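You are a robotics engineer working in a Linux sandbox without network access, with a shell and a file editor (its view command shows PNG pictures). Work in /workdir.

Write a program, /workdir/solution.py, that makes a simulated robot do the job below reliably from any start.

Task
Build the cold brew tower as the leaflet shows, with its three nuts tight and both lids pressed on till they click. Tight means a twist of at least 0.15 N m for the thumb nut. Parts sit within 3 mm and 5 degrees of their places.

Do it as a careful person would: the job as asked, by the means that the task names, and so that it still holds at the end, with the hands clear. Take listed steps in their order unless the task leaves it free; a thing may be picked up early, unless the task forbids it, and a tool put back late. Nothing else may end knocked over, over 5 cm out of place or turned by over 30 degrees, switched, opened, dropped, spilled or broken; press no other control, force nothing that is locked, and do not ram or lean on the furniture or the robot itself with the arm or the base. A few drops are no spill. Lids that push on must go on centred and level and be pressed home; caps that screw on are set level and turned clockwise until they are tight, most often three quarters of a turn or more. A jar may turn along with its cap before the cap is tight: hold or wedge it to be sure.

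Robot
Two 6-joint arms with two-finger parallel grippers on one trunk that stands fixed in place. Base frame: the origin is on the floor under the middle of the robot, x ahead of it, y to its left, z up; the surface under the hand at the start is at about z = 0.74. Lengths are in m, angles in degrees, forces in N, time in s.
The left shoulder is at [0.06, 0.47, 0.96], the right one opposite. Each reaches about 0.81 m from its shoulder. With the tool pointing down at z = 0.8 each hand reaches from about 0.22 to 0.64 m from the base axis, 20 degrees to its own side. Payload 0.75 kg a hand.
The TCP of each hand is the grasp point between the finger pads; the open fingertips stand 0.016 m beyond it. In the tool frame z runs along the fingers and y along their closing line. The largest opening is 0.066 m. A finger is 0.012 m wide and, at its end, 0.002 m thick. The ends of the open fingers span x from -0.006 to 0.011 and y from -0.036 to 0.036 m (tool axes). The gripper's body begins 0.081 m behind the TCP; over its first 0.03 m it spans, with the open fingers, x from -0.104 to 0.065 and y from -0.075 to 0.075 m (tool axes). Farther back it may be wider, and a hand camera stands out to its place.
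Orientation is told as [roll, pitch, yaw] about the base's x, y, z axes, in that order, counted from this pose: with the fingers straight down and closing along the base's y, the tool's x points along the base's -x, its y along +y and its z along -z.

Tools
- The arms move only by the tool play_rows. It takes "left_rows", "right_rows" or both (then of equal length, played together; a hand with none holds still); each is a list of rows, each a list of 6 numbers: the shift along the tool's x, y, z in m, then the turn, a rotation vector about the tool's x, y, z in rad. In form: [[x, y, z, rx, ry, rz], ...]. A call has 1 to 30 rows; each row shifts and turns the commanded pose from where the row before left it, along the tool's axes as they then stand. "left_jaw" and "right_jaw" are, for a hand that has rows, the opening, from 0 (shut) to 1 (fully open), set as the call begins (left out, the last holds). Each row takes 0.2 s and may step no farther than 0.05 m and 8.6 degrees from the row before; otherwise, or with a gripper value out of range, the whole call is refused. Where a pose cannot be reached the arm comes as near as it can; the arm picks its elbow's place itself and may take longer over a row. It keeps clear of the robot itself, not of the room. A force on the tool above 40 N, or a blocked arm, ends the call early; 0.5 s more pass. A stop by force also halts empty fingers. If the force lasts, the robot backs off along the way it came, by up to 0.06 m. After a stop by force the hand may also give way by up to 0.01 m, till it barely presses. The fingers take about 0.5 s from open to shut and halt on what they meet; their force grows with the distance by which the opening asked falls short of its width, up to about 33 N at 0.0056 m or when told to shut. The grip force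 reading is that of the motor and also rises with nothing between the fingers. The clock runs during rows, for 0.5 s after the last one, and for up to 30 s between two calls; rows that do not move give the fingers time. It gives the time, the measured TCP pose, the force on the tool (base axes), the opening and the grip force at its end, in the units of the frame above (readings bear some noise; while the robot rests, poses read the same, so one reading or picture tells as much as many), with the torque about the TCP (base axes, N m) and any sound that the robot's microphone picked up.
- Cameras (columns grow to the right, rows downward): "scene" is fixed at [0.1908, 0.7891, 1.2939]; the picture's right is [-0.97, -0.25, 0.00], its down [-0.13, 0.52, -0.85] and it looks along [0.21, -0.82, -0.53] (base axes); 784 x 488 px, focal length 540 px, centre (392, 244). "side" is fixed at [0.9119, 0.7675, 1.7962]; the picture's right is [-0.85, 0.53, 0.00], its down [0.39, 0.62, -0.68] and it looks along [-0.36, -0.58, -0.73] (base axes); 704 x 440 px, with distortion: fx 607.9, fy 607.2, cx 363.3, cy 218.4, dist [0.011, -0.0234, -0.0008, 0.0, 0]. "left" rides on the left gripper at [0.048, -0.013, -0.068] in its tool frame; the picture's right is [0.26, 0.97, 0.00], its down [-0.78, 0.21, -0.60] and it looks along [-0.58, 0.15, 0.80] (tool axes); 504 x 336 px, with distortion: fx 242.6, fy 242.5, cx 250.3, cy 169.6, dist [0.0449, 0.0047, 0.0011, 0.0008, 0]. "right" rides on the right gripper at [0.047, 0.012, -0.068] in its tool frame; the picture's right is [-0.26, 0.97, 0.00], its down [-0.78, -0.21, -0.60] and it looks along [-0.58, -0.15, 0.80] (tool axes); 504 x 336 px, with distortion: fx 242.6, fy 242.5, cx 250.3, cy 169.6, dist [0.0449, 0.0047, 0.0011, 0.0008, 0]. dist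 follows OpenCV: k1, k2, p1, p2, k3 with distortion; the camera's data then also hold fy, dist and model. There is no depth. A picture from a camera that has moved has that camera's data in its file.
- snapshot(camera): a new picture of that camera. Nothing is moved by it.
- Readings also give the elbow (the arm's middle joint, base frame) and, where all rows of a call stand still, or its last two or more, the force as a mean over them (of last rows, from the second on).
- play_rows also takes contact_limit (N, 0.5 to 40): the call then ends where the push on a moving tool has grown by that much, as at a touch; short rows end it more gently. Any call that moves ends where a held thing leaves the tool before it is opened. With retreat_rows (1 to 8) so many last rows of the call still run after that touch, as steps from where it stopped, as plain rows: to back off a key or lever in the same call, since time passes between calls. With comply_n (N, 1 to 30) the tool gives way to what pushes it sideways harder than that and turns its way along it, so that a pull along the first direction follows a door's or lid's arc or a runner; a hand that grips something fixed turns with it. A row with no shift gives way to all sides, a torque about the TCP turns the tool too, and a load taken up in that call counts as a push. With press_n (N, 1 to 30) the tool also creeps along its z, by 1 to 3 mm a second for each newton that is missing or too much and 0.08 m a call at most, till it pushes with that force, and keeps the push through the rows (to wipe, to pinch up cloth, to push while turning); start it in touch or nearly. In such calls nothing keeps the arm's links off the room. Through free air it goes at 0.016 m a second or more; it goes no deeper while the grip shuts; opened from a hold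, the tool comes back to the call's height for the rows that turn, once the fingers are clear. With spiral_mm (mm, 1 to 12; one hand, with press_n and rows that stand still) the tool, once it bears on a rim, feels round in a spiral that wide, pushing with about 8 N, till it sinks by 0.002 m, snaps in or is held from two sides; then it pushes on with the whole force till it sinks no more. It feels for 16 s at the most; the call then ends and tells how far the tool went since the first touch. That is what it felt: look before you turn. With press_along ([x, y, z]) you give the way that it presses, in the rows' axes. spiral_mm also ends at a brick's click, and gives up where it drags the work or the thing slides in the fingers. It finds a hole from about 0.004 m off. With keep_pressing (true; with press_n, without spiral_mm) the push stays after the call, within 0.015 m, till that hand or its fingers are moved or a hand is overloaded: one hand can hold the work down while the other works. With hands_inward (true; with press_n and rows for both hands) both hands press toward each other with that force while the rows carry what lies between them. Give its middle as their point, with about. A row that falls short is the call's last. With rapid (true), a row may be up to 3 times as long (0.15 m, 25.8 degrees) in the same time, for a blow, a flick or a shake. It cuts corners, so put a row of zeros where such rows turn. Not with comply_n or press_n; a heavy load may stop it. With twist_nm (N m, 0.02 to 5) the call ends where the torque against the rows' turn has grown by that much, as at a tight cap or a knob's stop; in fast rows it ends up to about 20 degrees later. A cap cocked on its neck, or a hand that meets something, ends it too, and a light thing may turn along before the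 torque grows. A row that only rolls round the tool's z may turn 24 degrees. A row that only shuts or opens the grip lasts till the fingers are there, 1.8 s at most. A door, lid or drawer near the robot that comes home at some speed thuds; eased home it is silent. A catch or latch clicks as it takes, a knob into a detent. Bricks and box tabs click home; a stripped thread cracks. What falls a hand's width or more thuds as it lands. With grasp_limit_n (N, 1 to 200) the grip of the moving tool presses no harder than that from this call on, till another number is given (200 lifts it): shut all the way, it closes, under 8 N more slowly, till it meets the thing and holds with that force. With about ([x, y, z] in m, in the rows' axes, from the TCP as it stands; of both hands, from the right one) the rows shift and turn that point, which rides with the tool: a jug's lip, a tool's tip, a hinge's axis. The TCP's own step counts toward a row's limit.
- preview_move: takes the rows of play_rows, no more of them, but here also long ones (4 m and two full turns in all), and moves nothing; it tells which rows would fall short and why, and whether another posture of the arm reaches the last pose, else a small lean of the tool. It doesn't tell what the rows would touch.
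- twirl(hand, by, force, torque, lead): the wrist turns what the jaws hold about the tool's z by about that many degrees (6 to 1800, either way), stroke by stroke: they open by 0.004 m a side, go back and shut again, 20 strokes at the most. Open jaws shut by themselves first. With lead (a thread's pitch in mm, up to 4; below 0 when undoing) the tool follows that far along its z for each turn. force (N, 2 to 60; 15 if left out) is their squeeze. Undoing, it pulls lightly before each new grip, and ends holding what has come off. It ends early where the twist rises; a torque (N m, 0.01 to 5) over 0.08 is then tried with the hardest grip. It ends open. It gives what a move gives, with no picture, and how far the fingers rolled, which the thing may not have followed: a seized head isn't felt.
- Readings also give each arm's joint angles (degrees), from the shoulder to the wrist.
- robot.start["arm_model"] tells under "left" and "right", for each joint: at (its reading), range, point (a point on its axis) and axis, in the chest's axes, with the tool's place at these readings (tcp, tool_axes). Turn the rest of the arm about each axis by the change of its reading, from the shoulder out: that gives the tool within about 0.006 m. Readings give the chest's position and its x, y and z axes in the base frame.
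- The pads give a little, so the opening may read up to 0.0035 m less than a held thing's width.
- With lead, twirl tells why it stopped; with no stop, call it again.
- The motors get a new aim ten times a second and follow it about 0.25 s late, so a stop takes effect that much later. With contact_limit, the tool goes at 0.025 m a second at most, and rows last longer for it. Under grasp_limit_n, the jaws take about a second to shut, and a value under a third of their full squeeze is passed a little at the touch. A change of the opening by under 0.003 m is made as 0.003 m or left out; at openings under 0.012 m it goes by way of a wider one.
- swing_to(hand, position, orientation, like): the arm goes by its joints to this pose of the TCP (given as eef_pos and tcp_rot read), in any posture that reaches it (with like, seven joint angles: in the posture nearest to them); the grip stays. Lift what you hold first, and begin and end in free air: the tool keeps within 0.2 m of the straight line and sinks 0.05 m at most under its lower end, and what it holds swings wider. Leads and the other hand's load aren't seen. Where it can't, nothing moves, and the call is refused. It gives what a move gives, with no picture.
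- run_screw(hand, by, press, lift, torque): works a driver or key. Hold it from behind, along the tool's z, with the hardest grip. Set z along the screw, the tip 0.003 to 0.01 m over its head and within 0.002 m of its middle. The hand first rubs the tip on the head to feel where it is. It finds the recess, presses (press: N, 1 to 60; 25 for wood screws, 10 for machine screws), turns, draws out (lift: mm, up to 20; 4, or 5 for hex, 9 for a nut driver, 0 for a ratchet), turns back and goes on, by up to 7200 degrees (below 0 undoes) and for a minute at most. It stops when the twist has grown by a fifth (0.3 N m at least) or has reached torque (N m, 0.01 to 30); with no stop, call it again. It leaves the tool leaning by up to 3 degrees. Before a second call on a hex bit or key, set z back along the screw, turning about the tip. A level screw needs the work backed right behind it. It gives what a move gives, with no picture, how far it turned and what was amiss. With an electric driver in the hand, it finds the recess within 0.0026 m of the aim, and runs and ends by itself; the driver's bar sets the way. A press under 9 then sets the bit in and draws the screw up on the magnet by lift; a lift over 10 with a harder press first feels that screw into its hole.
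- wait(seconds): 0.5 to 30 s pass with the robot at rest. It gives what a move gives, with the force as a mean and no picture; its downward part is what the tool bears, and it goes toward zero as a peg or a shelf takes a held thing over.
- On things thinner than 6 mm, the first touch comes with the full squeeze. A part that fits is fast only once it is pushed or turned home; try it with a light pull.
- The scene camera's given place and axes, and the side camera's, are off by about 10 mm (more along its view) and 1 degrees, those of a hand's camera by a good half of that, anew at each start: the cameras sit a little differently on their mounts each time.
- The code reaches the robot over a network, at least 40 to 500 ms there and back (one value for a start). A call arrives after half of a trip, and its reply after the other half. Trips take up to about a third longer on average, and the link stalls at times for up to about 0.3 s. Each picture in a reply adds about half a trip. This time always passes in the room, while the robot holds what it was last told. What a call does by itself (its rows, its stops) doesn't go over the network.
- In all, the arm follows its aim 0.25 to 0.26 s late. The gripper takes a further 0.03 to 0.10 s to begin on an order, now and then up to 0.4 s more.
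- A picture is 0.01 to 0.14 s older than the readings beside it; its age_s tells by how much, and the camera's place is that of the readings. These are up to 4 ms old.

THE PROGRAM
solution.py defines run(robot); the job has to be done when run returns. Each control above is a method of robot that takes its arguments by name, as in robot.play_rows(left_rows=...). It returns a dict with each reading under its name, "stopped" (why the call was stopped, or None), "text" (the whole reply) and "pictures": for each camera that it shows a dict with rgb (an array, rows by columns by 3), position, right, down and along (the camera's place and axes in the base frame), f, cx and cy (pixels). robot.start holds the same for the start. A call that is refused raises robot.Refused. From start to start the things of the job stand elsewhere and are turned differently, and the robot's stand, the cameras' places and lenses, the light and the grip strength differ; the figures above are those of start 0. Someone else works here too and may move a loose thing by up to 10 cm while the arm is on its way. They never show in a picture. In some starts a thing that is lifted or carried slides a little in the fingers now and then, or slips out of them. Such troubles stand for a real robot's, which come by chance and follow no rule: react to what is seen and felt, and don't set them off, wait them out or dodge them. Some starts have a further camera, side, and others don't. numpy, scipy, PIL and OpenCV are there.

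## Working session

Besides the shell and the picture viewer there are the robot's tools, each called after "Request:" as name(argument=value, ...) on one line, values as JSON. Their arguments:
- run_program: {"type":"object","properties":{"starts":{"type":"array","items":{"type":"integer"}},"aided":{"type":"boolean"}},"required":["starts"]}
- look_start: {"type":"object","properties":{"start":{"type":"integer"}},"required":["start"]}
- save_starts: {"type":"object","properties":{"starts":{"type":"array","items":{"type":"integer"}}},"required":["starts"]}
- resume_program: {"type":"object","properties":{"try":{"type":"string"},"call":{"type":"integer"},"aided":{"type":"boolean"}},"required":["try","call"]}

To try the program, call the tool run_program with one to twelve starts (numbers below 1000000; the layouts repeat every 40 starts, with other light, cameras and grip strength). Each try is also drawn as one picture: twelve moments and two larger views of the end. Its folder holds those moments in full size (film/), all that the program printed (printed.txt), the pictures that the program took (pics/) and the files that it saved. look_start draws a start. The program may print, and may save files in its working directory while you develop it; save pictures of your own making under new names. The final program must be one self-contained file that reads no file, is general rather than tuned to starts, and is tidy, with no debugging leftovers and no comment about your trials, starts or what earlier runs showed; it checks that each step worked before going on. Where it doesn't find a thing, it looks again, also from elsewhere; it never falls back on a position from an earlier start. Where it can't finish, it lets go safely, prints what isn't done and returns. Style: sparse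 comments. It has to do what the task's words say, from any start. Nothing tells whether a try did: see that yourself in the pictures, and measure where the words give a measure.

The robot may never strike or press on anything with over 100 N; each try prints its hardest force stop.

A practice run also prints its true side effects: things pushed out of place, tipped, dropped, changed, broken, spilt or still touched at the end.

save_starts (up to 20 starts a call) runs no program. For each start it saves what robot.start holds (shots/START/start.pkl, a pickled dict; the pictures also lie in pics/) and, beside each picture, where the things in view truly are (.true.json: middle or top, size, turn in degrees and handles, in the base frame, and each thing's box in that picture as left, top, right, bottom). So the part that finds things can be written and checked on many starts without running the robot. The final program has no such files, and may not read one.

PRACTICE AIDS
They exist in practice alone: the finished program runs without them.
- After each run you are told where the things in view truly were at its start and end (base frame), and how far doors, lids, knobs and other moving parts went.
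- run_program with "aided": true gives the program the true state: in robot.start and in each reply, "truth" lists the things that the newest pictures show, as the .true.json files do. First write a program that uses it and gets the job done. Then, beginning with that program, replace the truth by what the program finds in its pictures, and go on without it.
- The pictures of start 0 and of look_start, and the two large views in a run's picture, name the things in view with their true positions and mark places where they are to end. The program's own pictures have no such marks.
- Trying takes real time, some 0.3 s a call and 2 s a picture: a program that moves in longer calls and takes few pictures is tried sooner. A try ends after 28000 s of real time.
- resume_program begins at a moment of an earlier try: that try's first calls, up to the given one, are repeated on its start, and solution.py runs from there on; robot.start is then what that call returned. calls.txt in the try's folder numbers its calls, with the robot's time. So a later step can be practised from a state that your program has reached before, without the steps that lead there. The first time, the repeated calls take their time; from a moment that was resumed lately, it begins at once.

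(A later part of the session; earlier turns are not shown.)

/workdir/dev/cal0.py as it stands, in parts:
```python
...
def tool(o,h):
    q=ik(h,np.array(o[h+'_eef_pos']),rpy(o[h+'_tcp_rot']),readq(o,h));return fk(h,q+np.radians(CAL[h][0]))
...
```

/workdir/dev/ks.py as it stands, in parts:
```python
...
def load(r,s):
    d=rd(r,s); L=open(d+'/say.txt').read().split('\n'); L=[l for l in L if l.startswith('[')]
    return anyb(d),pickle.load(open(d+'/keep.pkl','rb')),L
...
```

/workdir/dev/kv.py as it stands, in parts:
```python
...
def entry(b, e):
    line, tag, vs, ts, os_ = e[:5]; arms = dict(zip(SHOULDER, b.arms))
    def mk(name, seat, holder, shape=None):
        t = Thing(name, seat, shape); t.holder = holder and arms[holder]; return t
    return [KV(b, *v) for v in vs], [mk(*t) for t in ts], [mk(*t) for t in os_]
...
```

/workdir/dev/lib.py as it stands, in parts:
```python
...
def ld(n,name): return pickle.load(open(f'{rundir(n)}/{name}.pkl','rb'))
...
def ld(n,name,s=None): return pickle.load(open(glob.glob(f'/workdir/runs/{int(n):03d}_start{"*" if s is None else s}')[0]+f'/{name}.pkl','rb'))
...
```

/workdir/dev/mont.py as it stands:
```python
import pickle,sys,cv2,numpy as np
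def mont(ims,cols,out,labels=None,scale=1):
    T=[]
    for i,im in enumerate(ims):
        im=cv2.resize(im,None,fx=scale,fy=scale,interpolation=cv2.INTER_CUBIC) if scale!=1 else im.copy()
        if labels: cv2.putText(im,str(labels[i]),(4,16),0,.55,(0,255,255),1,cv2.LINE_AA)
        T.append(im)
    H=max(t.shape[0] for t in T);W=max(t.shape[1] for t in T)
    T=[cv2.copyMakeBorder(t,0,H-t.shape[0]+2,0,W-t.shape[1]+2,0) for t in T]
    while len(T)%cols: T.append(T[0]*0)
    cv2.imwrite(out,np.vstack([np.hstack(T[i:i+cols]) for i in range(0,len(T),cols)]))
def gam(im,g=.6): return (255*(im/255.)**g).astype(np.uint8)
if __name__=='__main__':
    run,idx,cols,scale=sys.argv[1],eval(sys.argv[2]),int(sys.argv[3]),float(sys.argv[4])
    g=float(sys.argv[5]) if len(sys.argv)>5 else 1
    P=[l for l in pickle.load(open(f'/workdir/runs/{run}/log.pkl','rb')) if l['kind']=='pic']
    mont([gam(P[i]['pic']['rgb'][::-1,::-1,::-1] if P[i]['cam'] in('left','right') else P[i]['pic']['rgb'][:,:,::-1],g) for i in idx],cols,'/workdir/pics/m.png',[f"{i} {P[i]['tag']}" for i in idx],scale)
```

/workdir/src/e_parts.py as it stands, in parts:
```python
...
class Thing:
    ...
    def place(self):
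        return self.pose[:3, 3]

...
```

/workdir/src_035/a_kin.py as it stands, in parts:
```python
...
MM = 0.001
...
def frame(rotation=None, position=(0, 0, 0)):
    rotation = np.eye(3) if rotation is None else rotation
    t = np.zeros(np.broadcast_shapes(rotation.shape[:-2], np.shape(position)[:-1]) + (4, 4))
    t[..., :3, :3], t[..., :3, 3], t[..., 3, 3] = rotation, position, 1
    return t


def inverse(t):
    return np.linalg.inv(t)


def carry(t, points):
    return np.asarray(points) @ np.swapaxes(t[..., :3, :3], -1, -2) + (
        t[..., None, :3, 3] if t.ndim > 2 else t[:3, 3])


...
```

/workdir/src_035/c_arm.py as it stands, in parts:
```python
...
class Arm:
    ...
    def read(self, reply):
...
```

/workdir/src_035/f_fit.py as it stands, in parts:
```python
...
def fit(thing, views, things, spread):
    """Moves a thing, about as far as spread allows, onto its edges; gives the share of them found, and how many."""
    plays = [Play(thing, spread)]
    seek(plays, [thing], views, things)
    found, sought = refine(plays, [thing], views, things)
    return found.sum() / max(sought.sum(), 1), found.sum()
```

```bash
cd /workdir; ls runs | tail -40 | tr '\n' ' '; echo; ls runs/035_start213; cat dev/m7.py; cat dev/lib.py; cat runs/035_start213/printed.txt | tail -30 | cut -c1-1500
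```

```text
031_start115 031_start116 031_start117 031_start118 031_start146 031_start160 031_start162 031_start164 031_start165 031_start168 031_start170 031_start171 032_start115 032_start146 032_start170 033_start146 034_start115 034_start116 034_start120 034_start121 034_start125 034_start128 034_start146 034_start162 034_start165 034_start170 034_start75 034_start87 035_start212 035_start213 035_start214 035_start215 035_start216 035_start217 035_start218 035_start219 035_start220 035_start221 035_start222 035_start223 
calls.pkl
calls.txt
cp_0.pkl
cp_1.pkl
cp_10.pkl
cp_11.pkl
cp_12.pkl
cp_13.pkl
cp_14.pkl
cp_15.pkl
cp_16.pkl
cp_17.pkl
cp_18.pkl
cp_2.pkl
cp_3.pkl
cp_4.pkl
cp_5.pkl
cp_6.pkl
cp_7.pkl
cp_8.pkl
cp_9.pkl
film
film.png
keep.pkl
pics
printed.txt
say.txt
solution.py
stock117.pkl
stock633.pkl
stock676.pkl
from ks import *
import sys
for s in map(int,sys.argv[1:]):
    b,K,L=load(35,s); out=[]
    n9=ld(35,'cp_9',s).call_no
    for e in K:
        call=int(L[e[0]-1][1:].split()[0])
        if e[1]=='tower' and call>=n9-5 and len(e[2])>=2:
            V,T,O=entry(b,e)
            base=[t for t in O if t.name=='base'][0]; f=[t for t in O if t.name=='filter'][0]; c=[t for t in O if t.name=='cup'][0]
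            r=[]
            for t in (f,c):
                t.seat=frame(None,carry(base.seat,[0,0,(inverse(base.seat)@t.seat)[2,3]]))
                ax=t.place.copy()
                sh,cnt=fit(t,V,O,np.array([2,2,1,0,0,0])*MM)
                r.append(f"{(t.place-ax)[0]*1000:.1f},{(t.place-ax)[1]*1000:.1f}({cnt:.0f})")
            out.append(f"{call}: "+' c '.join(r))
    d=dict((o.split(':')[0],o) for o in out)
    print(s,' | '.join(list(d.values())[::2]))
import glob,sys,types,pickle,json,time
_m=sys.modules.setdefault('sol',types.ModuleType('sol'))
for _f in sorted(glob.glob('/workdir/src/*.py'))+['/workdir/dev/harness.py']: exec(compile(open(_f).read(),_f,'exec'),_m.__dict__)
globals().update({k:v for k,v in _m.__dict__.items() if not k.startswith('__')})
sol=_m;_m._register()
sys.path.insert(0,'/workdir/dev')
from mont import mont,gam
def rundir(n): return glob.glob(f'/workdir/runs/{int(n):03d}_*')[0]
def ld(n,name): return pickle.load(open(f'{rundir(n)}/{name}.pkl','rb'))
def upright(v,g=.7): return gam(np.ascontiguousarray(v.rgb[::-1,::-1,::-1]),g)
def ld(n,name,s=None): return pickle.load(open(glob.glob(f'/workdir/runs/{int(n):03d}_start{"*" if s is None else s}')[0]+f'/{name}.pkl','rb'))
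def overlay(v,things,around=None,size=320,zoom=None,others=None,g=1):
    c=around if around is not None else things[0];T=c.seen_in(v);px=v.project(carry(T,c.shape.skin));px=np.clip(px,0,[503,335]);lo,hi=px.min(0),px.max(0)
    S=max(hi-lo)*1.15+10 if zoom is None else zoom;k=size/S;o=(lo+hi)/2-S/2
    im=cv2.warpAffine(np.clip(v.tones,0,255).astype(np.uint8)[...,::-1],np.array([[k,0,-o[0]*k],[0,k,-o[1]*k]]),(size,size),flags=cv2.INTER_CUBIC)
    for t,col in zip(things,itertools.cycle([(0,255,0),(255,0,255),(0,255,255)])):
        P,_=outline(t,v,others or things)
        for p in (v.project(carry(t.seen_in(v),P))-o)*k: cv2.circle(im,(int(p[0]*8),int(p[1]*8)),6,col,-1,cv2.LINE_AA,3)
    return np.ascontiguousarray(im[::-1,::-1])
Done: coaster
Done: beaker
Done: brown lid
Done: sleeve
Done: sleeve
Done: sleeve
Done: shelf
Mishap: the cup has slipped from the fingers
Mishap: the cup has slipped from the fingers
Done: cup
Done: filter
Done: sleeve
Done: sleeve
Done: sleeve
Done: shelf
Done: nut
Done: nut
Done: nut
Done: tank
Done: pale lid
Done: needle
The tower is built.
[1726 3399 7284] real 7284 cpu 337
```

```bash
cd /workdir; ls start0 start0/pics shots | head -60; python3 -c "
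import json,glob
f=sorted(glob.glob('shots/*/pics/*scene*.true.json'))[0]
print(f); print(open(f).read()[:2500])"
```

```text
shots:
0
1
10
11
12
13
14
15
16
17
18
19
2
20
21
22
23
24
25
26
27
28
29
3
30
31
32
33
34
35
36
37
38
39
4
5
6
7
8
9

start0:
pics

start0/pics:
000_left.json
000_left.png
000_right.json
000_right.png
000_scene.json
000_scene.png
000_side.json
000_side.png
shots/0/pics/000_scene.true.json
{"time_s": 0.0, "things": [{"name": "tower base", "centre": [0.48, -0.045, 0.858], "size": [0.15, 0.15, 0.235], "yaw": 57.0, "tilt": 0, "foot_top_z": [0.74, 0.975], "box": [314, 114, 393, 262]}, {"name": "bamboo sleeve", "centre": [0.549, 0.37, 0.792], "size": [0.018, 0.017, 0.095], "yaw": 92.0, "tilt": 0, "foot_top_z": [0.745, 0.84], "box": [184, 336, 214, 400]}, {"name": "bamboo sleeve", "centre": [0.551, 0.32, 0.792], "size": [0.018, 0.017, 0.095], "yaw": 92.0, "tilt": 0, "foot_top_z": [0.745, 0.84], "box": [205, 311, 231, 372]}, {"name": "bamboo sleeve", "centre": [0.552, 0.27, 0.792], "size": [0.018, 0.017, 0.095], "yaw": 92.0, "tilt": 0, "foot_top_z": [0.745, 0.84], "box": [223, 288, 247, 347]}, {"name": "bamboo sleeve", "centre": [0.554, 0.22, 0.792], "size": [0.018, 0.017, 0.095], "yaw": 92.0, "tilt": 0, "foot_top_z": [0.745, 0.84], "box": [240, 268, 261, 325]}, {"name": "bamboo sleeve", "centre": [0.556, 0.17, 0.792], "size": [0.018, 0.017, 0.095], "yaw": 92.0, "tilt": 0, "foot_top_z": [0.745, 0.84], "box": [255, 250, 274, 305]}, {"name": "bamboo sleeve", "centre": [0.557, 0.121, 0.792], "size": [0.018, 0.017, 0.095], "yaw": 92.0, "tilt": 0, "foot_top_z": [0.745, 0.84], "box": [268, 234, 286, 287]}, {"name": "round shelf", "centre": [0.344, 0.318, 0.759], "size": [0.136, 0.136, 0.008], "yaw": -88.0, "tilt": 0, "foot_top_z": [0.755, 0.763], "box": [314,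 349, 419, 432]}, {"name": "round shelf", "centre": [0.349, 0.16, 0.759], "size": [0.136, 0.136, 0.008], "yaw": -88.0, "tilt": 0, "foot_top_z": [0.755, 0.763], "box": [349, 283, 437, 343]}, {"name": "cork coaster", "centre": [0.312, -0.262, 0.751], "size": [0.058, 0.058, 0.013], "yaw": 90.0, "tilt": 0, "foot_top_z": [0.745, 0.758], "box": [444, 188, 471, 205]}, {"name": "coffee beaker", "centre": [0.549, -0.254, 0.775], "size": [0.05, 0.05, 0.06], "yaw": 72.0, "tilt": 0, "foot_top_z": [0.745, 0.805], "box": [340, 159, 364, 193]}, {"name": "narrow brew cup", "centre": [0.541, -0.387, 0.777], "size": [0.046, 0.046, 0.064], "yaw": -105.0, "tilt": 0, "foot_top_z": [0.745, 0.809], "box": [363, 137, 382, 167]}, {"name": "filter disc", "centre": [0.416, -0.327, 0.776], "size": [0.037, 0.037, 0.062], "yaw": -153.0, "tilt": 0, "foot_top_z": [0.745, 0.806], "box": [409, 156, 425, 184]}, {"name": "wide water tank", "centre": [0.563, -0.563, 0.776], "size": [0.058, 0.058, 0.072], "yaw": -40.0, "tilt": 0, "foot_top_z": [0.74, 0.812], "box": [372, 111, 394, 142]}, {"name": "drip needle", "centre": [0.431, -0.461, 
```

```bash
cd /workdir/dev; export OMP_NUM_THREADS=1; (timeout 500 python3 m7.py 212 213 214 215 216 217 > /tmp/a.txt 2>&1 &  timeout 500 python3 m7.py 218 219 220 221 222 223 > /tmp/b.txt 2>&1; wait); cat /tmp/a.txt /tmp/b.txt; for s in 212 213 214 215 216 217 218 219 220 221 222 223; do echo $s $(grep -E "CHECKPOINT (9|12|13|14|15|16|17|18)$" ../runs/035_start$s/say.txt | cut -d' ' -f1,5 | tr '\n' ' '); grep -E "CHECK (cup|filter)" ../runs/035_start$s/say.txt; done
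```

```text
212 752: -0.7,-1.2(128) c -0.1,-0.1(170) | 866: -0.1,-1.3(106) c 0.1,-1.0(169) | 963: 4.2,-2.8(0) c 0.1,-1.1(42) | 1175: -0.9,-1.5(108) c 0.1,-0.9(91) | 1239: -2.4,-1.8(28) c -0.4,-1.6(49) | 1347: 0.0,0.0(0) c -0.1,-0.4(10) | 1549: -1.2,-1.4(76) c -1.1,-0.8(134) | 1603: 0.0,0.0(0) c -0.3,-0.1(12) | 1747: 0.0,0.0(0) c 0.0,0.0(0)
213 800: 0.9,-2.2(119) c -0.2,-1.0(152) | 910: 0.9,-2.0(133) c -0.9,-1.4(177) | 1019: 0.0,0.0(0) c 0.0,0.0(0) | 1216: -0.6,-1.4(95) c -0.6,-1.0(120) | 1268: -0.8,-2.1(39) c -0.3,-1.9(63) | 1384: 0.0,0.0(0) c -4.9,-2.8(0) | 1540: -0.4,-3.4(73) c -0.4,-1.5(123) | 1596: 0.0,0.0(0) c 0.0,0.0(0) | 1724: 0.0,0.0(0) c 0.0,0.0(0)
214 793: 0.9,-2.7(109) c 0.6,-1.1(133) | 916: 0.8,-1.2(56) c -0.1,0.0(136) | 1139: 1.0,-2.3(124) c -0.1,-1.2(170) | 1237: -0.2,0.0(5) c 0.5,-0.7(17) | 1358: 0.0,0.0(0) c 0.0,0.0(0) | 1563: 0.1,-0.3(56) c 0.6,-1.2(100) | 1618: -0.2,-1.7(21) c -0.0,0.2(54) | 1630: -0.5,-0.4(105) c -0.0,0.1(117) | 1748: -0.4,-0.4(76) c 0.4,0.2(86) | 1806: 0.3,-0.7(10) c 1.0,-0.0(22) | 1922: 0.0,0.0(0) c 0.0,0.0(0)
215 755: -0.6,-0.3(111) c -0.2,-0.6(130) | 890: -0.7,-0.4(111) c 0.2,-0.7(129) | 993: 0.9,2.5(15) c -0.3,-0.7(38) | 1175: -1.1,-0.2(69) c -0.2,-0.6(127) | 1211: -1.4,-1.3(115) c 0.3,-0.8(160) | 1288: 0.0,0.0(0) c 0.0,0.0(0) | 1413: -0.5,-0.9(12) c 0.1,-1.0(42) | 1603: -1.6,-0.9(79) c -0.7,-0.9(124) | 1660: 0.0,0.0(0) c 0.0,0.0(0) | 1779: 0.0,0.0(0) c 0.0,0.0(0)
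216 792: -1.5,-1.5(112) c -0.2,-2.1(147) | 892: -1.4,-1.3(104) c -0.5,-1.0(150) | 993: 0.0,0.0(0) c -0.6,-1.4(30) | 1201: -1.8,-1.1(114) c -0.5,-1.4(123) | 1265: -0.4,-0.9(31) c -0.6,-0.4(54) | 1408: -2.1,-0.8(38) c -0.8,-0.5(103) | 1570: -2.8,-0.2(114) c -1.2,-1.2(155) | 1620: 0.0,0.0(0) c -0.2,0.3(22) | 1736: 0.0,0.0(0) c 0.0,0.0(0)
217 704: -1.4,-1.1(103) c -1.0,-0.8(160) | 815: -1.4,-1.2(97) c 0.0,0.3(159) | 929: -0.9,0.3(31) c -0.6,-0.8(67) | 1174: -1.8,-1.0(73) c -0.6,-0.3(131) | 1275: -1.4,-0.8(75) c 0.1,-0.4(149) | 1401: -0.9,-0.9(26) c -0.7,-0.6(80) | 1627: -0.1,0.5(85) c 0.9,0.5(124) | 1682: 0.0,0.0(0) c 0.8,1.1(20) | 1795: 0.0,0.0(0) c 0.0,0.0(0)
218 834: -1.1,-1.9(124) c 0.8,-0.1(171) | 943: -0.7,-2.4(130) c 0.8,-0.4(175) | 1048: 0.0,0.0(0) c 0.0,0.0(0) | 1289: -0.9,-2.1(104) c 0.4,-1.3(119) | 1377: 0.0,0.0(0) c 0.3,-0.6(11) | 1488: -0.5,1.7(16) c 0.8,-0.2(28) | 1704: -0.9,0.7(101) c -0.5,-0.2(88) | 1764: 0.0,0.0(0) c 1.4,-0.9(23) | 1895: 0.0,0.0(0) c 0.0,0.0(0)
219 819: 0.1,-0.8(98) c -0.0,-1.1(108) | 925: -0.1,-0.9(122) c 0.2,-0.9(161) | 1030: 0.0,-1.5(41) c 0.3,-0.4(45) | 1270: 0.4,-0.3(52) c 0.4,-0.0(93) | 1360: 0.0,0.0(0) c 0.0,0.0(0) | 1467: -0.3,-1.1(23) c 0.0,-0.5(79) | 1632: 1.8,0.9(47) c 0.7,0.3(82) | 1687: 0.0,0.0(0) c 0.0,0.0(0) | 1811: 0.0,0.0(0) c 0.0,0.0(0)
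220 828: -1.0,-2.7(118) c -0.2,-0.0(173) | 932: -1.0,-1.7(144) c -0.3,-0.7(199) | 1111: -4.4,-0.7(0) c 0.3,-1.1(30) | 1350: -0.4,0.9(65) c 0.2,0.1(135) | 1415: 0.0,0.0(0) c 0.0,0.0(0) | 1538: -0.2,1.7(20) c -1.1,2.5(41) | 1705: -0.5,0.6(78) c -0.3,1.0(87) | 1807: -0.5,0.5(117) c -1.3,0.9(159) | 1949: -0.7,-0.1(108) c -0.3,1.0(137) | 2145: -0.2,0.8(92) c -1.0,0.7(111) | 2308: -0.2,0.1(110) c -1.0,1.1(174)
221 784: 2.2,-2.3(119) c 0.4,-1.8(156) | 899: 2.0,-2.2(122) c 1.0,-1.0(201) | 1001: 1.6,-1.9(15) c 0.8,-1.1(45) | 1165: 0.3,-1.1(85) c 0.4,-1.3(176) | 1257: 0.0,0.0(0) c 0.0,0.0(0) | 1404: 0.3,0.7(18) c 0.5,0.6(118) | 1462: -0.7,-0.5(24) c -0.7,0.0(33) | 1578: 0.0,0.0(0) c -0.2,0.4(50) | 1701: 0.0,0.0(0) c 0.0,0.0(0)
222 825: 1.1,0.1(125) c 0.2,-0.2(160) | 959: 1.1,0.3(111) c 0.6,0.4(185) | 1067: 0.0,0.0(0) c 0.6,0.2(25) | 1297: -0.7,-1.7(111) c -0.6,-1.0(177) | 1357: -0.6,3.3(16) c -0.6,-0.4(45) | 1473: -0.2,2.6(0) c -4.4,-0.1(0) | 1648: 0.5,0.3(116) c -0.4,-0.0(132) | 1705: 0.0,0.0(0) c 0.0,0.0(0) | 1879: 0.0,0.0(0) c 0.0,0.0(0)
223 777: 0.0,-0.4(108) c 1.6,0.3(131) | 878: -0.1,-0.2(97) c 0.8,0.7(123) | 985: 0.0,0.0(0) c 0.6,-0.6(29) | 1181: -0.8,0.2(80) c 0.6,-0.4(78) | 1309: 0.1,0.0(9) c 1.6,0.2(29) | 1419: -1.2,-0.2(10) c 0.2,1.0(29) | 1649: -2.6,-0.6(63) c -0.9,-0.7(70) | 1703: 0.0,0.0(0) c 0.0,0.0(0) | 1830: -2.0,0.1(100) c -1.2,-0.6(109) | 1839: 0.0,0.0(0) c 0.0,0.0(0) | 1920: 0.0,0.0(0) c 0.0,0.0(0) | 2000: -2.6,-1.0(39) c -0.6,-1.3(93) | 2011: 0.0,0.0(0) c 0.0,0.0(0) | 2202: -1.5,0.7(72) c -0.5,-1.0(126)
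212 [752 9 [913 12 [963 13 [1179 14 [1347 15 [1553 16 [1603 17 [1692 18
[691 1462 1681] CHECK cup 1.38 [ 0.21  0.18 -0.05] [ 0.05 -0.3 ]
[752 1588 1838] CHECK filter 1.22 [ 0.61 -0.11 -1.02] [-0.51 -1.01]
213 [800 9 [967 12 [1019 13 [1220 14 [1384 15 [1545 16 [1596 17 [1671 18
[734 1414 1659] CHECK cup 1.19 [-1.05  0.08 -0.09] [ 0.31 -0.04]
[800 1529 1794] CHECK filter 1.11 [ 1.42 -0.76 -0.91] [-0.11 -0.07]
214 [793 9 [1139 12 [1185 13 [1358 14 [1567 15 [1752 16 [1806 17 [1866 18
[705 1319 1507] CHECK cup 1.43 [ 0.03 -0.91 -0.04] [-0.09 -0.25]
[793 1486 1711] CHECK filter 1.1 [ 0.46 -1.88 -1.17] [ 0.   -0.04]
215 [755 9 [945 12 [993 13 [1179 14 [1413 15 [1607 16 [1660 17 [1721 18
[699 1405 1674] CHECK cup 1.33 [-0.32 -0.09 -0.  ] [0.32 0.2 ]
[755 1522 1805] CHECK filter 1.1 [-0.37 -0.05 -0.65] [-0.36  0.31]
216 [792 9 [943 12 [993 13 [1205 14 [1408 15 [1574 16 [1620 17 [1681 18
[724 1511 1867] CHECK cup 1.38 [-0.74  0.09 -0.28] [ 0.1  -0.12]
[792 1655 2045] CHECK filter 1.11 [-0.4   0.22 -0.78] [-0.2  -0.46]
217 [704 9 [872 12 [929 13 [1178 14 [1401 15 [1631 16 [1682 17 [1742 18
[650 1238 1475] CHECK cup 1.39 [-0.71 -0.58  0.01] [0.42 0.  ]
[704 1332 1589] CHECK filter 1.1 [-0.36 -0.01 -1.33] [ 0.08 -0.2 ]
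218 [834 9 [994 12 [1048 13 [1293 14 [1488 15 [1708 16 [1764 17 [1832 18
[778 1496 1664] CHECK cup 1.45 [-0.29 -0.21 -0.12] [ 0.13 -0.42]
[834 1595 1780] CHECK filter 1.09 [-0.71 -1.01 -0.81] [-0.59 -0.35]
219 [819 9 [978 12 [1030 13 [1274 14 [1467 15 [1636 16 [1687 17 [1756 18
[753 1479 1798] CHECK cup 1.19 [-1.28 -0.89  0.21] [0.04 0.04]
[819 1610 1942] CHECK filter 1.03 [1.83 0.06 0.73] [-0.65 -0.09]
220 [828 9 [987 12 [1111 13 [1354 14 [1538 15 [1709 16
[768 1479 1670] CHECK cup 1.29 [ 0.79 -0.69  0.04] [0.05 0.22]
[828 1588 1796] CHECK filter 1.18 [-0.71 -1.13 -1.42] [-0.33 -0.93]
221 [784 9 [955 12 [1001 13 [1170 14 [1408 15 [1578 16 [1633 17 [1715 18
[730 1337 1597] CHECK cup 1.34 [ 0.78 -0.46 -0.15] [0.09 0.14]
[784 1433 1728] CHECK filter 1.09 [ 1.47 -0.95 -0.38] [-0.18 -0.12]
222 [825 9 [1015 12 [1067 13 [1301 14 [1473 15 [1652 16 [1705 17 [1822 18
[764 1457 1700] CHECK cup 1.31 [ 1.52 -0.94 -0.14] [0.42 0.11]
[825 1562 1823] CHECK filter 1.16 [ 0.91  0.74 -0.93] [-0.12 -0.52]
223 [777 9 [936 12 [985 13 [1185 14 [1419 15 [1653 16 [1703 17
[713 1355 1599] CHECK cup 1.31 [ 1.23 -0.43 -0.2 ] [-0.05  0.15]
[777 1478 1768] CHECK filter 1.11 [-0.75  0.78 -0.26] [-0.31 -0.71]
```

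```bash
cd /workdir/runs; for s in 212 213 214 215 216 217 218 219 220 221 222 223; do echo "--- $s"; sed -n '/===== filter/,/CHECKPOINT 9/p' 035_start$s/say.txt | grep -E "plan|probed|in\?|lower|CHECK f| off " | cut -c1-150; done
```

```text
--- 212
[697 1480 1696] plan filter right 1.27 (0.0, 20, 0.057, array([ 26.,  26., 107.,   3.,  28.,  -6.]))
[727 1546 1772] off [-1.96 -1.5  46.02] 0.2 1.27
[735 1559 1784] probed [-1.13 -1.16 43.29] [ -0.66   0.4  -12.03] [-0.5  0.3  1.9]
[743 1572 1814] in? [  1.91 -11.63   0.48]
[744 1575 1823] lower -2 [-0.79  0.73  0.71] [0.4 0.3 3.1]
[752 1588 1838] CHECK filter 1.22 [ 0.61 -0.11 -1.02] [-0.51 -1.01]
--- 213
[741 1431 1674] plan filter right 1.27 (0.0, 20, 0.057, array([ 17.,  28., 102., -15.,  65., 145.]))
[772 1487 1741] off [-1.9  -1.15 49.99] 0.6 1.26
[780 1497 1751] probed [-0.08  1.04 45.42] [  0.14  -0.1  -11.63] [0.5 0.4 1.7]
[789 1510 1770] in? [  2.84 -14.07   1.  ]
[790 1514 1776] lower -2 [ 0.26 -0.09  0.69] [-0.4  0.3  2. ]
[800 1529 1794] CHECK filter 1.11 [ 1.42 -0.76 -0.91] [-0.11 -0.07]
--- 214
[736 1388 1589] plan filter right 1.26 (0.0, 20, 0.057, array([  2.,  35.,  89., -13.,  72., 146.]))
[768 1449 1656] off [ 0.74 -1.84 51.31] 0.5 1.25
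[771 1453 1661] probed [-0.02  0.25 45.88] [  0.13  -0.53 -11.05] [-0.3  0.5  1.6]
[780 1466 1683] in? [  1.55 -13.47   0.74]
[781 1469 1693] lower -2 [ 0.42 -0.5   0.53] [0.2 1.6 4.2]
[793 1486 1711] CHECK filter 1.1 [ 0.46 -1.88 -1.17] [ 0.   -0.04]
--- 215
[706 1423 1690] plan filter right 1.27 (0.0, 20, 0.057, array([ 17.,  22., 113., -28.,  48., 108.]))
[734 1484 1760] off [-1.93 -1.44 50.68] 0.8 1.28
[739 1492 1768] probed [ 0.31  0.31 45.61] [ -0.1   -0.58 -12.62] [-0.7  0.5  1.6]
[746 1505 1786] in? [  2.05 -14.53   0.31]
[747 1510 1791] lower -2 [-0.48 -0.05  0.37] [-0.2  0.2  2.1]
[755 1522 1805] CHECK filter 1.1 [-0.37 -0.05 -0.65] [-0.36  0.31]
--- 216
[731 1531 1885] plan filter right 1.26 (0.0, 20, 0.057, array([ -18.,   39.,   84.,   14.,   72., -144.]))
[767 1609 1973] off [-3.97  1.48 48.85] 0.5 1.27
[770 1616 1980] probed [-0.1   0.28 45.91] [ -0.41  -0.67 -12.84] [0.5 1.3 2.4]
[779 1630 2020] in? [  1.05 -15.45   1.18]
[780 1635 2028] lower -2 [0.19 0.24 0.34] [-0.6  0.3  4.4]
[792 1655 2045] CHECK filter 1.11 [-0.4   0.22 -0.78] [-0.2  -0.46]
--- 217
[657 1254 1489] plan filter right 1.26 (0.0, 20, 0.057, array([ 20.,  25., 109.,  -2.,  25.,   3.]))
[683 1303 1552] off [-1.38 -0.05 48.96] 0.8 1.25
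[688 1310 1561] probed [-0.16 -0.37 45.34] [ -0.12   0.58 -10.57] [-0.7  1.2  2.4]
[695 1319 1574] in? [  1.06 -12.73   0.68]
[696 1322 1577] lower -2 [-0.65 -0.58  0.54] [-0.4  0.9  1.2]
[704 1332 1589] CHECK filter 1.1 [-0.36 -0.01 -1.33] [ 0.08 -0.2 ]
--- 218
[783 1510 1679] plan filter right 1.27 (0.0, 20, 0.057, array([ 27.,  24., 109.,   2.,  26.,  -4.]))
[812 1564 1740] off [ 0.03 -0.17 49.06] 1.0 1.26
[817 1571 1748] probed [ 0.16  0.02 44.44] [ -0.25  -1.17 -12.24] [0.5 0.9 1.7]
[824 1580 1761] in? [  1.2  -14.4    0.17]
[825 1583 1767] lower -2 [-0.65 -1.17  0.68] [-1.   0.3  1.5]
[834 1595 1780] CHECK filter 1.09 [-0.71 -1.01 -0.81] [-0.59 -0.35]
--- 219
[762 1502 1820] plan filter right 1.26 (0.0, 20, 0.057, array([ 33.,  29., 101., -15.,  65., 143.]))
[794 1572 1891] off [-0.47  0.04 50.46] 0.8 1.25
[801 1582 1901] probed [ 0.14  0.47 44.82] [  0.05  -1.15 -12.47] [-0.1  1.5  2.1]
[810 1595 1921] in? [  1.3  -15.61   0.49]
[811 1598 1929] lower -2 [ 0.33 -0.92  0.07] [ 0.4 -1.2  4.2]
[819 1610 1942] CHECK filter 1.03 [1.83 0.06 0.73] [-0.65 -0.09]
--- 220
[776 1497 1690] plan filter right 1.27 (0.0, 20, 0.057, array([  17.,   32.,   96.,   14.,   68., -146.]))
[804 1554 1750] off [ 1.18 -2.87 50.04] 0.7 1.22
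[812 1564 1761] probed [ 0.34  0.72 45.76] [ -0.6   -0.33 -11.41] [0.  0.6 1.3]
[819 1574 1776] in? [  1.54 -13.85   0.96]
[820 1577 1782] lower -2 [-0.67 -0.43  1.03] [-0.4  0.4  3.9]
[828 1588 1796] CHECK filter 1.18 [-0.71 -1.13 -1.42] [-0.33 -0.93]
--- 221
[737 1352 1612] plan filter right 1.26 (0.0, 20, 0.057, array([ 35.,  28., 103., -15.,  64., 145.]))
[763 1400 1669] off [-0.73 -1.48 50.04] 1.4 1.17
[767 1406 1680] probed [-0.22  0.1  45.23] [  0.17   0.15 -13.34] [2.2 1.1 1.3]
[774 1416 1706] in? [  1.26 -14.12   2.1 ]
[775 1420 1713] lower -2 [0.6  1.26 2.67] [-0.1 -1.2  4.9]
[784 1433 1728] CHECK filter 1.09 [ 1.47 -0.95 -0.38] [-0.18 -0.12]
--- 222
[770 1473 1717] plan filter right 1.27 (0.0, 20, 0.057, array([  26.,   31.,   98.,   15.,   66., -144.]))
[798 1524 1777] off [ 0.69 -2.47 48.72] 0.8 1.26
[806 1534 1788] probed [-0.22  0.47 45.3 ] [ -0.15   0.32 -12.85] [0.3 0.8 2.6]
[815 1546 1805] in? [  2.45 -15.7    0.61]
[816 1548 1809] lower -2 [1.01 0.32 0.56] [0.9 1.  3.4]
[825 1562 1823] CHECK filter 1.16 [ 0.91  0.74 -0.93] [-0.12 -0.52]
--- 223
[719 1372 1615] plan filter right 1.26 (0.0, 20, 0.057, array([  16.,   35.,   90.,   13.,   71., -146.]))
[752 1439 1690] off [-3.56  0.11 49.34] 0.5 1.27
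[756 1445 1697] probed [-0.28  0.12 45.86] [ -1.12   0.   -11.95] [ 0.1 -0.3  1.5]
[765 1458 1740] in? [  2.47 -13.46   0.22]
[766 1462 1752] lower -2 [-0.26 -0.35  0.58] [-0.6  0.2  3.3]
[777 1478 1768] CHECK filter 1.11 [-0.75  0.78 -0.26] [-0.31 -0.71]
```

```bash
cd /workdir/dev; cat ks.py; cd ../runs; for s in 213 214 220 221; do echo "--- $s"; sed -n '/===== filter/,/CHECKPOINT 9/p' 035_start$s/say.txt | grep -E "gauge|in hand|probed|in\?|lower|CHECK f| off |tower" | cut -c1-260; done
```

```text
# ks.py RUN:START:CALL[:tag[:views]] ... [opts]  : shows the KEEP entries made at those calls
from kv import *
import functools
@functools.cache
def load(r,s):
    d=rd(r,s); L=open(d+'/say.txt').read().split('\n'); L=[l for l in L if l.startswith('[')]
    return anyb(d),pickle.load(open(d+'/keep.pkl','rb')),L
def at(r,s,call,tag=None):
    b,K,L=load(r,s); return [(b,e) for e in K if L[e[0]-1].startswith(f'[{call} ') and (not tag or e[1]==tag)]
if __name__=='__main__':
    opts=dict(x.split('=') for x in sys.argv[1:] if '=' in x); ims=[];labs=[]
    for x in sys.argv[1:]:
        if '=' in x: continue
        r,s,call,*rest=x.split(':'); tag=rest[0] if rest else None
        for b,e in at(r,s,call,tag)[:1 if tag else None]:
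            V,T,O=entry(b,e)
            for k,v in enumerate(V):
                if len(rest)>1 and str(k) not in rest[1]: continue
                if 'full' in opts:
                    im=np.ascontiguousarray(gam(np.ascontiguousarray(v.rgb[...,::-1]),.7))
                    if 'bare' not in opts:
                        for t,col in zip(T,itertools.cycle([(0,255,0),(255,0,255)])):
                            for p in v.project(carry(t.seen_in(v),outline(t,v,T+O)[0])): cv2.circle(im,(int(p[0]*8),int(p[1]*8)),5,col,-1,cv2.LINE_AA,3)
                    ims.append(np.ascontiguousarray(im[::-1,::-1]))
                else: ims.append(overlay(v,[] if 'bare' in opts else T,T[0],size=int(opts.get('size',300)),zoom=float(opts['zoom']) if 'zoom' in opts else None,others=T+O))
                labs.append(f'{s}:{call}.{k} {e[1]} {v.arm.hand[0]}')
    mont(ims,int(opts.get('cols',min(len(ims),3 if 'full' in opts else 4))),'/workdir/pics/m.png',labs)
--- 213
[751 1445 1686] in hand 1 [1.02] 1.04 [89.] pad [-0.3  -0.37  0.5 ] foot [-0.25 -0.37  0.5 ] [-0.04  0.03  0.01] 12.0 arms [0. 0. 0.]
[761 1468 1715] in hand 1 [0.95] 0.95 [88. 80. 66.] pad [-0.44  0.04 -0.21] foot [-0.   -0.02 -0.22] [-0.68  0.19 -0.64] 12.0 arms [ 1.44 -0.5   0.82]
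[761 1468 1716] gauge 194/236 39/61 248/345 [0.55 0.79 0.78] tower [-0.56 -0.25  0.56] [-0.01 -0.01  0.05] local [0.15 0.22 0.13] foot [-0.04 -0.07 -0.12]
[772 1487 1741] in hand 2 [0.9  0.95] 0.87 [ 86. 105.  87.] pad [-1.04 -1.36 -2.06] foot [-0.93 -0.96 -2.07] [0.28 0.38 0.51] 12.0 arms [ 0.12 -2.33 -1.21]
[772 1487 1741] gauge 218/272 237/479 472/626 [0.58 0.82 0.81] tower [ 0.16  0.53 -1.91] [-0.04  0.04 -0.18] local [0.15 0.07 0.62] foot [0.3  0.35 0.46]
[772 1487 1741] off [-1.9  -1.15 49.99] 0.6 1.26
[780 1497 1751] probed [-0.08  1.04 45.42] [  0.14  -0.1  -11.63] [0.5 0.4 1.7]
[789 1510 1769] in hand 7 [0.78 0.75 0.57 0.75 0.45 0.49 0.71] 0.71 [ 85.  79. 105.] pad [-0.29 -0.31  0.44] foot [-1.2  -1.25  0.51] [ 0.36 -1.29  0.1 ] 12.0 arms [-1.31 -1.78 -0.75]
[789 1510 1770] gauge 176/265 219/568 402/622 [0.25 0.75 0.91] tower [1.91 0.29 0.19] [0.   0.02 0.13] local [0.07 0.22 0.89] foot [0.13 0.08 0.33]
[789 1510 1770] in? [  2.84 -14.07   1.  ]
[790 1514 1776] lower -2 [ 0.26 -0.09  0.69] [-0.4  0.3  2. ]
[800 1529 1794] tower 0.83 [0.82 0.83] [424. 238.] [-1.78 -1.13 -0.02] [ 0.05 -0.02 -0.28] 0.07 arms [ 1.52 -0.18  0.78]
[800 1529 1794] CHECK filter 1.11 [ 1.42 -0.76 -0.91] [-0.11 -0.07]
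--- 214
[746 1405 1604] in hand 1 [0.97] 1.01 [101.] pad [-0.94 -0.77  3.02] foot [ 0.17 -0.45  3.02] [-0.51  1.14  0.2 ] 11.9 arms [0. 0. 0.]
[757 1429 1632] in hand 3 [0.88 0.89 0.85] 0.84 [97. 79. 58.] pad [ 0.48  0.33 -0.64] foot [-0.5   0.07 -0.63] [ 0.55 -0.98  0.05] 11.9 arms [ 2.96 -0.45  1.42]
[757 1429 1632] gauge 188/234 107/192 322/429 [0.49 0.76 0.9 ] tower [-2.17  0.13  0.6 ] [-0.01 -0.06 -0.09] local [ 0.02 -0.55  0.18] foot [-0.06 -0.02 -0.08]
[768 1449 1656] in hand 1 [0.92] 0.9 [95. 73. 79.] pad [-0.97 -0.8  -1.14] foot [-1.1  -0.73 -1.14] [ 0.08 -0.05 -0.2 ] 11.9 arms [ 1.91 -2.18  0.32]
[768 1449 1656] gauge 195/249 249/478 469/707 [0.42 0.78 0.71] tower [ 0.85  1.57 -1.42] [-0.04 -0.02 -0.05] local [ 0.17 -0.85  0.2 ] foot [-0.2  -0.03 -0.31]
[768 1449 1656] off [ 0.74 -1.84 51.31] 0.5 1.25
[771 1453 1661] probed [-0.02  0.25 45.88] [  0.13  -0.53 -11.05] [-0.3  0.5  1.6]
[780 1466 1683] in hand 4 [0.83 0.83 0.63 0.86] 0.88 [66. 78. 74.] pad [-0.21 -0.09 -0.44] foot [-0.05  0.04 -0.44] [-0.37  0.21 -1.11] 11.9 arms [ 1.63 -1.57  0.04]
[780 1466 1683] gauge 154/214 272/501 541/707 [0.75 0.78 0.76] tower [ 0.03 -0.4  -0.13] [-0.04 -0.01  0.07] local [-0.05 -1.21 -0.23] foot [0.52 0.4  0.21]
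[780 1466 1683] in? [  1.55 -13.47   0.74]
[781 1469 1693] lower -2 [ 0.42 -0.5   0.53] [0.2 1.6 4.2]
[793 1486 1711] tower 0.78 [0.82 0.74] [455. 447.] [ 0.44  0.89 -0.22] [0.07 0.02 0.11] 0.34 arms [ 0.23 -0.09  0.32]
[793 1486 1711] CHECK filter 1.1 [ 0.46 -1.88 -1.17] [ 0.   -0.04]
--- 220
[788 1521 1708] in hand 1 [1.06] 1.09 [99.] pad [-1.58  0.52  2.1 ] foot [-1.89  0.68  2.12] [ 0.02 -0.39 -0.01] 12.0 arms [0. 0. 0.]
[795 1538 1729] in hand 1 [0.94] 0.87 [99. 88. 81.] pad [ 0.31 -0.15  0.77] foot [ 0.41 -0.35  0.77] [-0.05  0.19  0.36] 12.0 arms [0.22 0.24 2.81]
[795 1538 1729] gauge 223/267 62/93 236/345 [0.48 0.77 0.75] tower [0.57 0.48 1.51] [-0.02  0.01 -0.03] local [ 0.05 -0.47 -0.22] foot [-0.04  0.06 -0.11]
[804 1554 1750] in hand 1 [0.97] 0.89 [ 99. 100.  58.] pad [-0.25  0.09 -0.44] foot [-0.07  0.1  -0.45] [-0.1   0.17 -0.62] 12.0 arms [-0.36  0.3   2.41]
[804 1554 1750] gauge 212/256 226/446 419/610 [0.37 0.78 0.82] tower [-0.42  1.31  0.01] [ 0.    0.01 -0.26] local [-0.44 -0.67  0.17] foot [ 0.    0.05 -0.04]
[804 1554 1750] off [ 1.18 -2.87 50.04] 0.7 1.22
[812 1564 1761] probed [ 0.34  0.72 45.76] [ -0.6   -0.33 -11.41] [0.  0.6 1.3]
[819 1574 1774] in hand 2 [0.92 0.86] 0.85 [82. 42. 94.] pad [-0.54  0.33 -0.32] foot [-0.13  0.12 -0.34] [-0.18  0.5  -0.53] 12.0 arms [-0.09  0.25  2.03]
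[819 1574 1776] gauge 163/218 222/495 372/549 [0.31 0.83 0.89] tower [ 0.74  0.25 -1.52] [-0.05  0.02  0.09] local [-0.41 -1.28 -0.12] foot [-0.14  0.4  -0.84]
[819 1574 1776] in? [  1.54 -13.85   0.96]
[820 1577 1782] lower -2 [-0.67 -0.43  1.03] [-0.4  0.4  3.9]
[828 1588 1796] tower 0.83 [0.82 0.87] [368. 180.] [ 0.33 -0.14 -0.61] [-0.03 -0.02  0.26] 0.19 arms [-1.02  0.1  -0.7 ]
[828 1588 1796] CHECK filter 1.18 [-0.71 -1.13 -1.42] [-0.33 -0.93]
--- 221
[747 1367 1624] in hand 1 [1.1] 1.13 [94.] pad [0.61 0.68 2.4 ] foot [0.15 0.58 2.4 ] [ 0.44 -0.21 -0.19] 12.0 arms [0. 0. 0.]
[754 1384 1646] in hand 7 [0.84 0.86 0.8  0.81 0.45 0.6  0.74] 0.82 [91. 85. 65.] pad [-0.51 -0.43 -1.  ] foot [-0.01 -0.66 -0.99] [-0.39 -0.14  0.65] 12.0 arms [2.14 0.71 1.26]
[754 1384 1646] gauge 183/243 49/100 230/363 [0.58 0.57 0.77] tower [-1.43  0.09  0.08] [-0.01 -0.04 -0.29] local [ 0.18 -0.33  0.13] foot [-0.05 -0.04 -0.06]
[763 1400 1668] in hand 7 [0.86 0.81 0.81 0.79 0.46 0.36 0.76] 0.76 [ 91. 105.  79.] pad [-0.5  -1.37 -1.04] foot [-0.1  -0.62 -1.07] [-0.38  0.85 -0.41] 12.0 arms [ 1.02 -0.07 -0.08]
[763 1400 1669] gauge 198/273 253/503 493/696 [0.7  0.81 0.66] tower [ 0.91  1.12 -0.06] [0.07 0.03 0.13] local [ 0.1  -0.3  -0.07] foot [0.26 0.49 0.54]
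[763 1400 1669] off [-0.73 -1.48 50.04] 1.4 1.17
[767 1406 1680] probed [-0.22  0.1  45.23] [  0.17   0.15 -13.34] [2.2 1.1 1.3]
[774 1416 1705] in hand 7 [0.74 0.7  0.65 0.68 0.51 0.53 0.65] 0.71 [88. 68. 97.] pad [-0.26 -0.02 -0.01] foot [-0.57 -2.16  0.14] [-0.42 -2.31 -0.88] 12.0 arms [ 0.26 -0.4   0.34]
[774 1416 1706] gauge 161/258 237/509 448/638 [0.68 0.68 0.76] tower [ 0.54  0.67 -0.72] [ 0.05  0.   -0.13] local [-0.15 -0.52 -0.56] foot [0.18 0.02 0.18]
[774 1416 1706] in? [  1.26 -14.12   2.1 ]
[775 1420 1713] lower -2 [0.6  1.26 2.67] [-0.1 -1.2  4.9]
[784 1433 1727] tower 0.8 [0.74 0.9 ] [387. 200.] [0.33 0.41 0.6 ] [ 0.01 -0.03  0.25] 0.18 arms [ 0.22 -0.65 -0.44]
[784 1433 1728] CHECK filter 1.09 [ 1.47 -0.95 -0.38] [-0.18 -0.12]
```

```bash
cd /workdir/dev; cat kv.py | head -30; cat > m8.py <<'EOF'
from ks import *
import sys
for r,s in [(35,s) for s in range(212,224)]:
    b,K,L=load(r,s)
    n8,n9,n12=(ld(r,f'cp_{i}',s).call_no for i in (8,9,12))
    G=[e for e in K if e[1]=='gauge' and n8<int(L[e[0]-1][1:].split()[0])<n9]
    offs=[]
    V2,T2,O2=entry(b,G[-1]); tool=V2[0].tools[T2[0].holder.hand]
    for e in G[-2:]:
        V,T,O=entry(b,e)
        base=[t for t in O if t.name=='base'][0]
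        foot=(tool@T[0].seat)[:3,3]
        offs.append((foot-T[1].seat[:3,3])[:2]*1000)
    res=[]
    for e in K:
        call=int(L[e[0]-1][1:].split()[0])
        if e[1]=='tower' and n9-5<=call<=n12 and len(e[2])>=2:
            V,T,O=entry(b,e)
            base=[t for t in O if t.name=='base'][0]; f=[t for t in O if t.name=='filter'][0]; c=[t for t in O if t.name=='cup'][0]
            rr=[]
            for t in (f,c):
                t.seat=frame(None,carry(base.seat,[0,0,(inverse(base.seat)@t.seat)[2,3]]))
                ax=t.place.copy()
                sh,cnt=fit(t,V,O,np.array([2,2,1,0,0,0])*MM)
                rr.append(((t.place-ax)[:2]*1000,cnt))
            if rr[0][1]>60: res.append(np.r_[rr[0][0],rr[1][0]])
    m=np.mean(res,0)
    print(s,'off1',offs[0],'off2',offs[1],'pred',offs[0]-offs[1],'| filter-axis',m[:2],'cup-axis',m[2:],'filter-cup',m[:2]-m[2:],len(res))
EOF
OMP_NUM_THREADS=1 timeout 550 python3 m8.py
```

```text
# kv.py RUN [start] idx...   : shows KEEP entries with overlays
from lib import *
class KV(View):
    def __init__(s, b, hand, png, pose, tools, widths):
        arm = dict(zip(SHOULDER, b.arms))[hand]; p = arm.lens
        s.arm, s.rgb = arm, cv2.imdecode(png, 1)
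        s.focal = np.array([p["f"], p.get("fy", p["f"])]); s.centre = np.array([p["cx"], p["cy"]]); s.bend = np.asarray(p.get("dist", np.zeros(5)), float)
        s.pose, s.eye, s.tools, s.widths = pose, pose[:3, 3], tools, widths; s.first = pose, tools
    def locate(s): s.pose, s.tools = s.first; s.eye = s.pose[:3, 3]
def rd(n, s=None): return glob.glob(f'/workdir/runs/{int(n):03d}_start{"*" if s is None else s}')[0]
def anyb(d):
    c = sorted(glob.glob(d + '/cp_*.pkl')) + glob.glob(d + '/last.pkl') + [f'/workdir/dev/b{d.split("start")[-1]}.pkl']
    return pickle.load(open(c[0], 'rb'))
def entry(b, e):
    line, tag, vs, ts, os_ = e[:5]; arms = dict(zip(SHOULDER, b.arms))
    def mk(name, seat, holder, shape=None):
        t = Thing(name, seat, shape); t.holder = holder and arms[holder]; return t
    return [KV(b, *v) for v in vs], [mk(*t) for t in ts], [mk(*t) for t in os_]
if __name__ == '__main__':
    a = sys.argv[1].split(':'); d = rd(*a); b = anyb(d); K = pickle.load(open(d + '/keep.pkl', 'rb'))
    if len(sys.argv) == 2:
        print(' | '.join(f'{i} {e[1]} {e[3][0][0]} L{e[0]}' for i, e in enumerate(K))); sys.exit()
    opts = dict(x.split('=') for x in sys.argv[2:] if '=' in x); ims = []; labs = []
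    for x in sys.argv[2:]:
        if '=' in x: continue
        i, *j = x.split('.'); V, T, O = entry(b, K[int(i)])
        for k, v in enumerate(V):
            if j and str(k) not in j[0]: continue
            ims.append(upright(v) if 'full' in opts else overlay(v, [] if 'bare' in opts else T, T[0], size=int(opts.get('size', 300)), zoom=float(opts['zoom']) if 'zoom' in opts else None, others=T + O))
            labs.append(f'{i}.{k} {K[int(i)][1]} {v.arm.hand[0]}')
212 off1 [-0.53 -2.55] off2 [-0.89 -2.07] pred [ 0.36 -0.48] | filter-axis [-0.4  -1.56] cup-axis [-0.24 -0.61] filter-cup [-0.16 -0.96] 4
213 off1 [-1.37 -1.8 ] off2 [-2.47 -0.95] pred [ 1.1  -0.85] | filter-axis [ 1.04 -2.2 ] cup-axis [-0.44 -1.32] filter-cup [ 1.48 -0.87] 4
214 off1 [ 0.88 -3.19] off2 [ 0.4 -2.6] pred [ 0.48 -0.59] | filter-axis [ 1.1  -2.48] cup-axis [ 0.25 -1.15] filter-cup [ 0.85 -1.33] 6
215 off1 [-1.67 -0.52] off2 [-1.81 -0.82] pred [0.14 0.3 ] | filter-axis [-0.56 -0.63] cup-axis [-0.16 -0.32] filter-cup [-0.41 -0.31] 4
216 off1 [-1.02 -1.65] off2 [-0.33 -2.21] pred [-0.69  0.57] | filter-axis [-1.53 -1.22] cup-axis [-0.74 -1.23] filter-cup [-0.79  0.01] 4
217 off1 [-0.35  0.22] off2 [-0.26  0.32] pred [-0.08 -0.1 ] | filter-axis [-1.49 -0.93] cup-axis [-0.71 -0.21] filter-cup [-0.78 -0.72] 4
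218 off1 [-1.23 -1.66] off2 [-1.18 -1.37] pred [-0.06 -0.29] | filter-axis [-0.81 -1.98] cup-axis [ 0.72 -0.51] filter-cup [-1.53 -1.47] 4
219 off1 [ 1.98 -0.13] off2 [ 1.65 -0.29] pred [0.33 0.16] | filter-axis [ 0.12 -0.85] cup-axis [ 0.03 -0.29] filter-cup [ 0.09 -0.55] 4
220 off1 [-0.12 -3.39] off2 [ 0.12 -2.88] pred [-0.24 -0.51] | filter-axis [-0.9  -2.35] cup-axis [-0.25 -0.56] filter-cup [-0.65 -1.79] 4
221 off1 [ 0.46 -1.46] off2 [0.82 0.18] pred [-0.37 -1.63] | filter-axis [ 2.06 -2.4 ] cup-axis [ 0.89 -1.09] filter-cup [ 1.16 -1.31] 4
222 off1 [ 1.39 -2.6 ] off2 [ 2.1  -2.08] pred [-0.72 -0.52] | filter-axis [1.07 0.2 ] cup-axis [0.35 0.44] filter-cup [ 0.72 -0.24] 4
223 off1 [-2.54 -0.17] off2 [-2.48 -0.03] pred [-0.05 -0.15] | filter-axis [ 0.01 -0.22] cup-axis [0.71 0.91] filter-cup [-0.71 -1.13] 4
```

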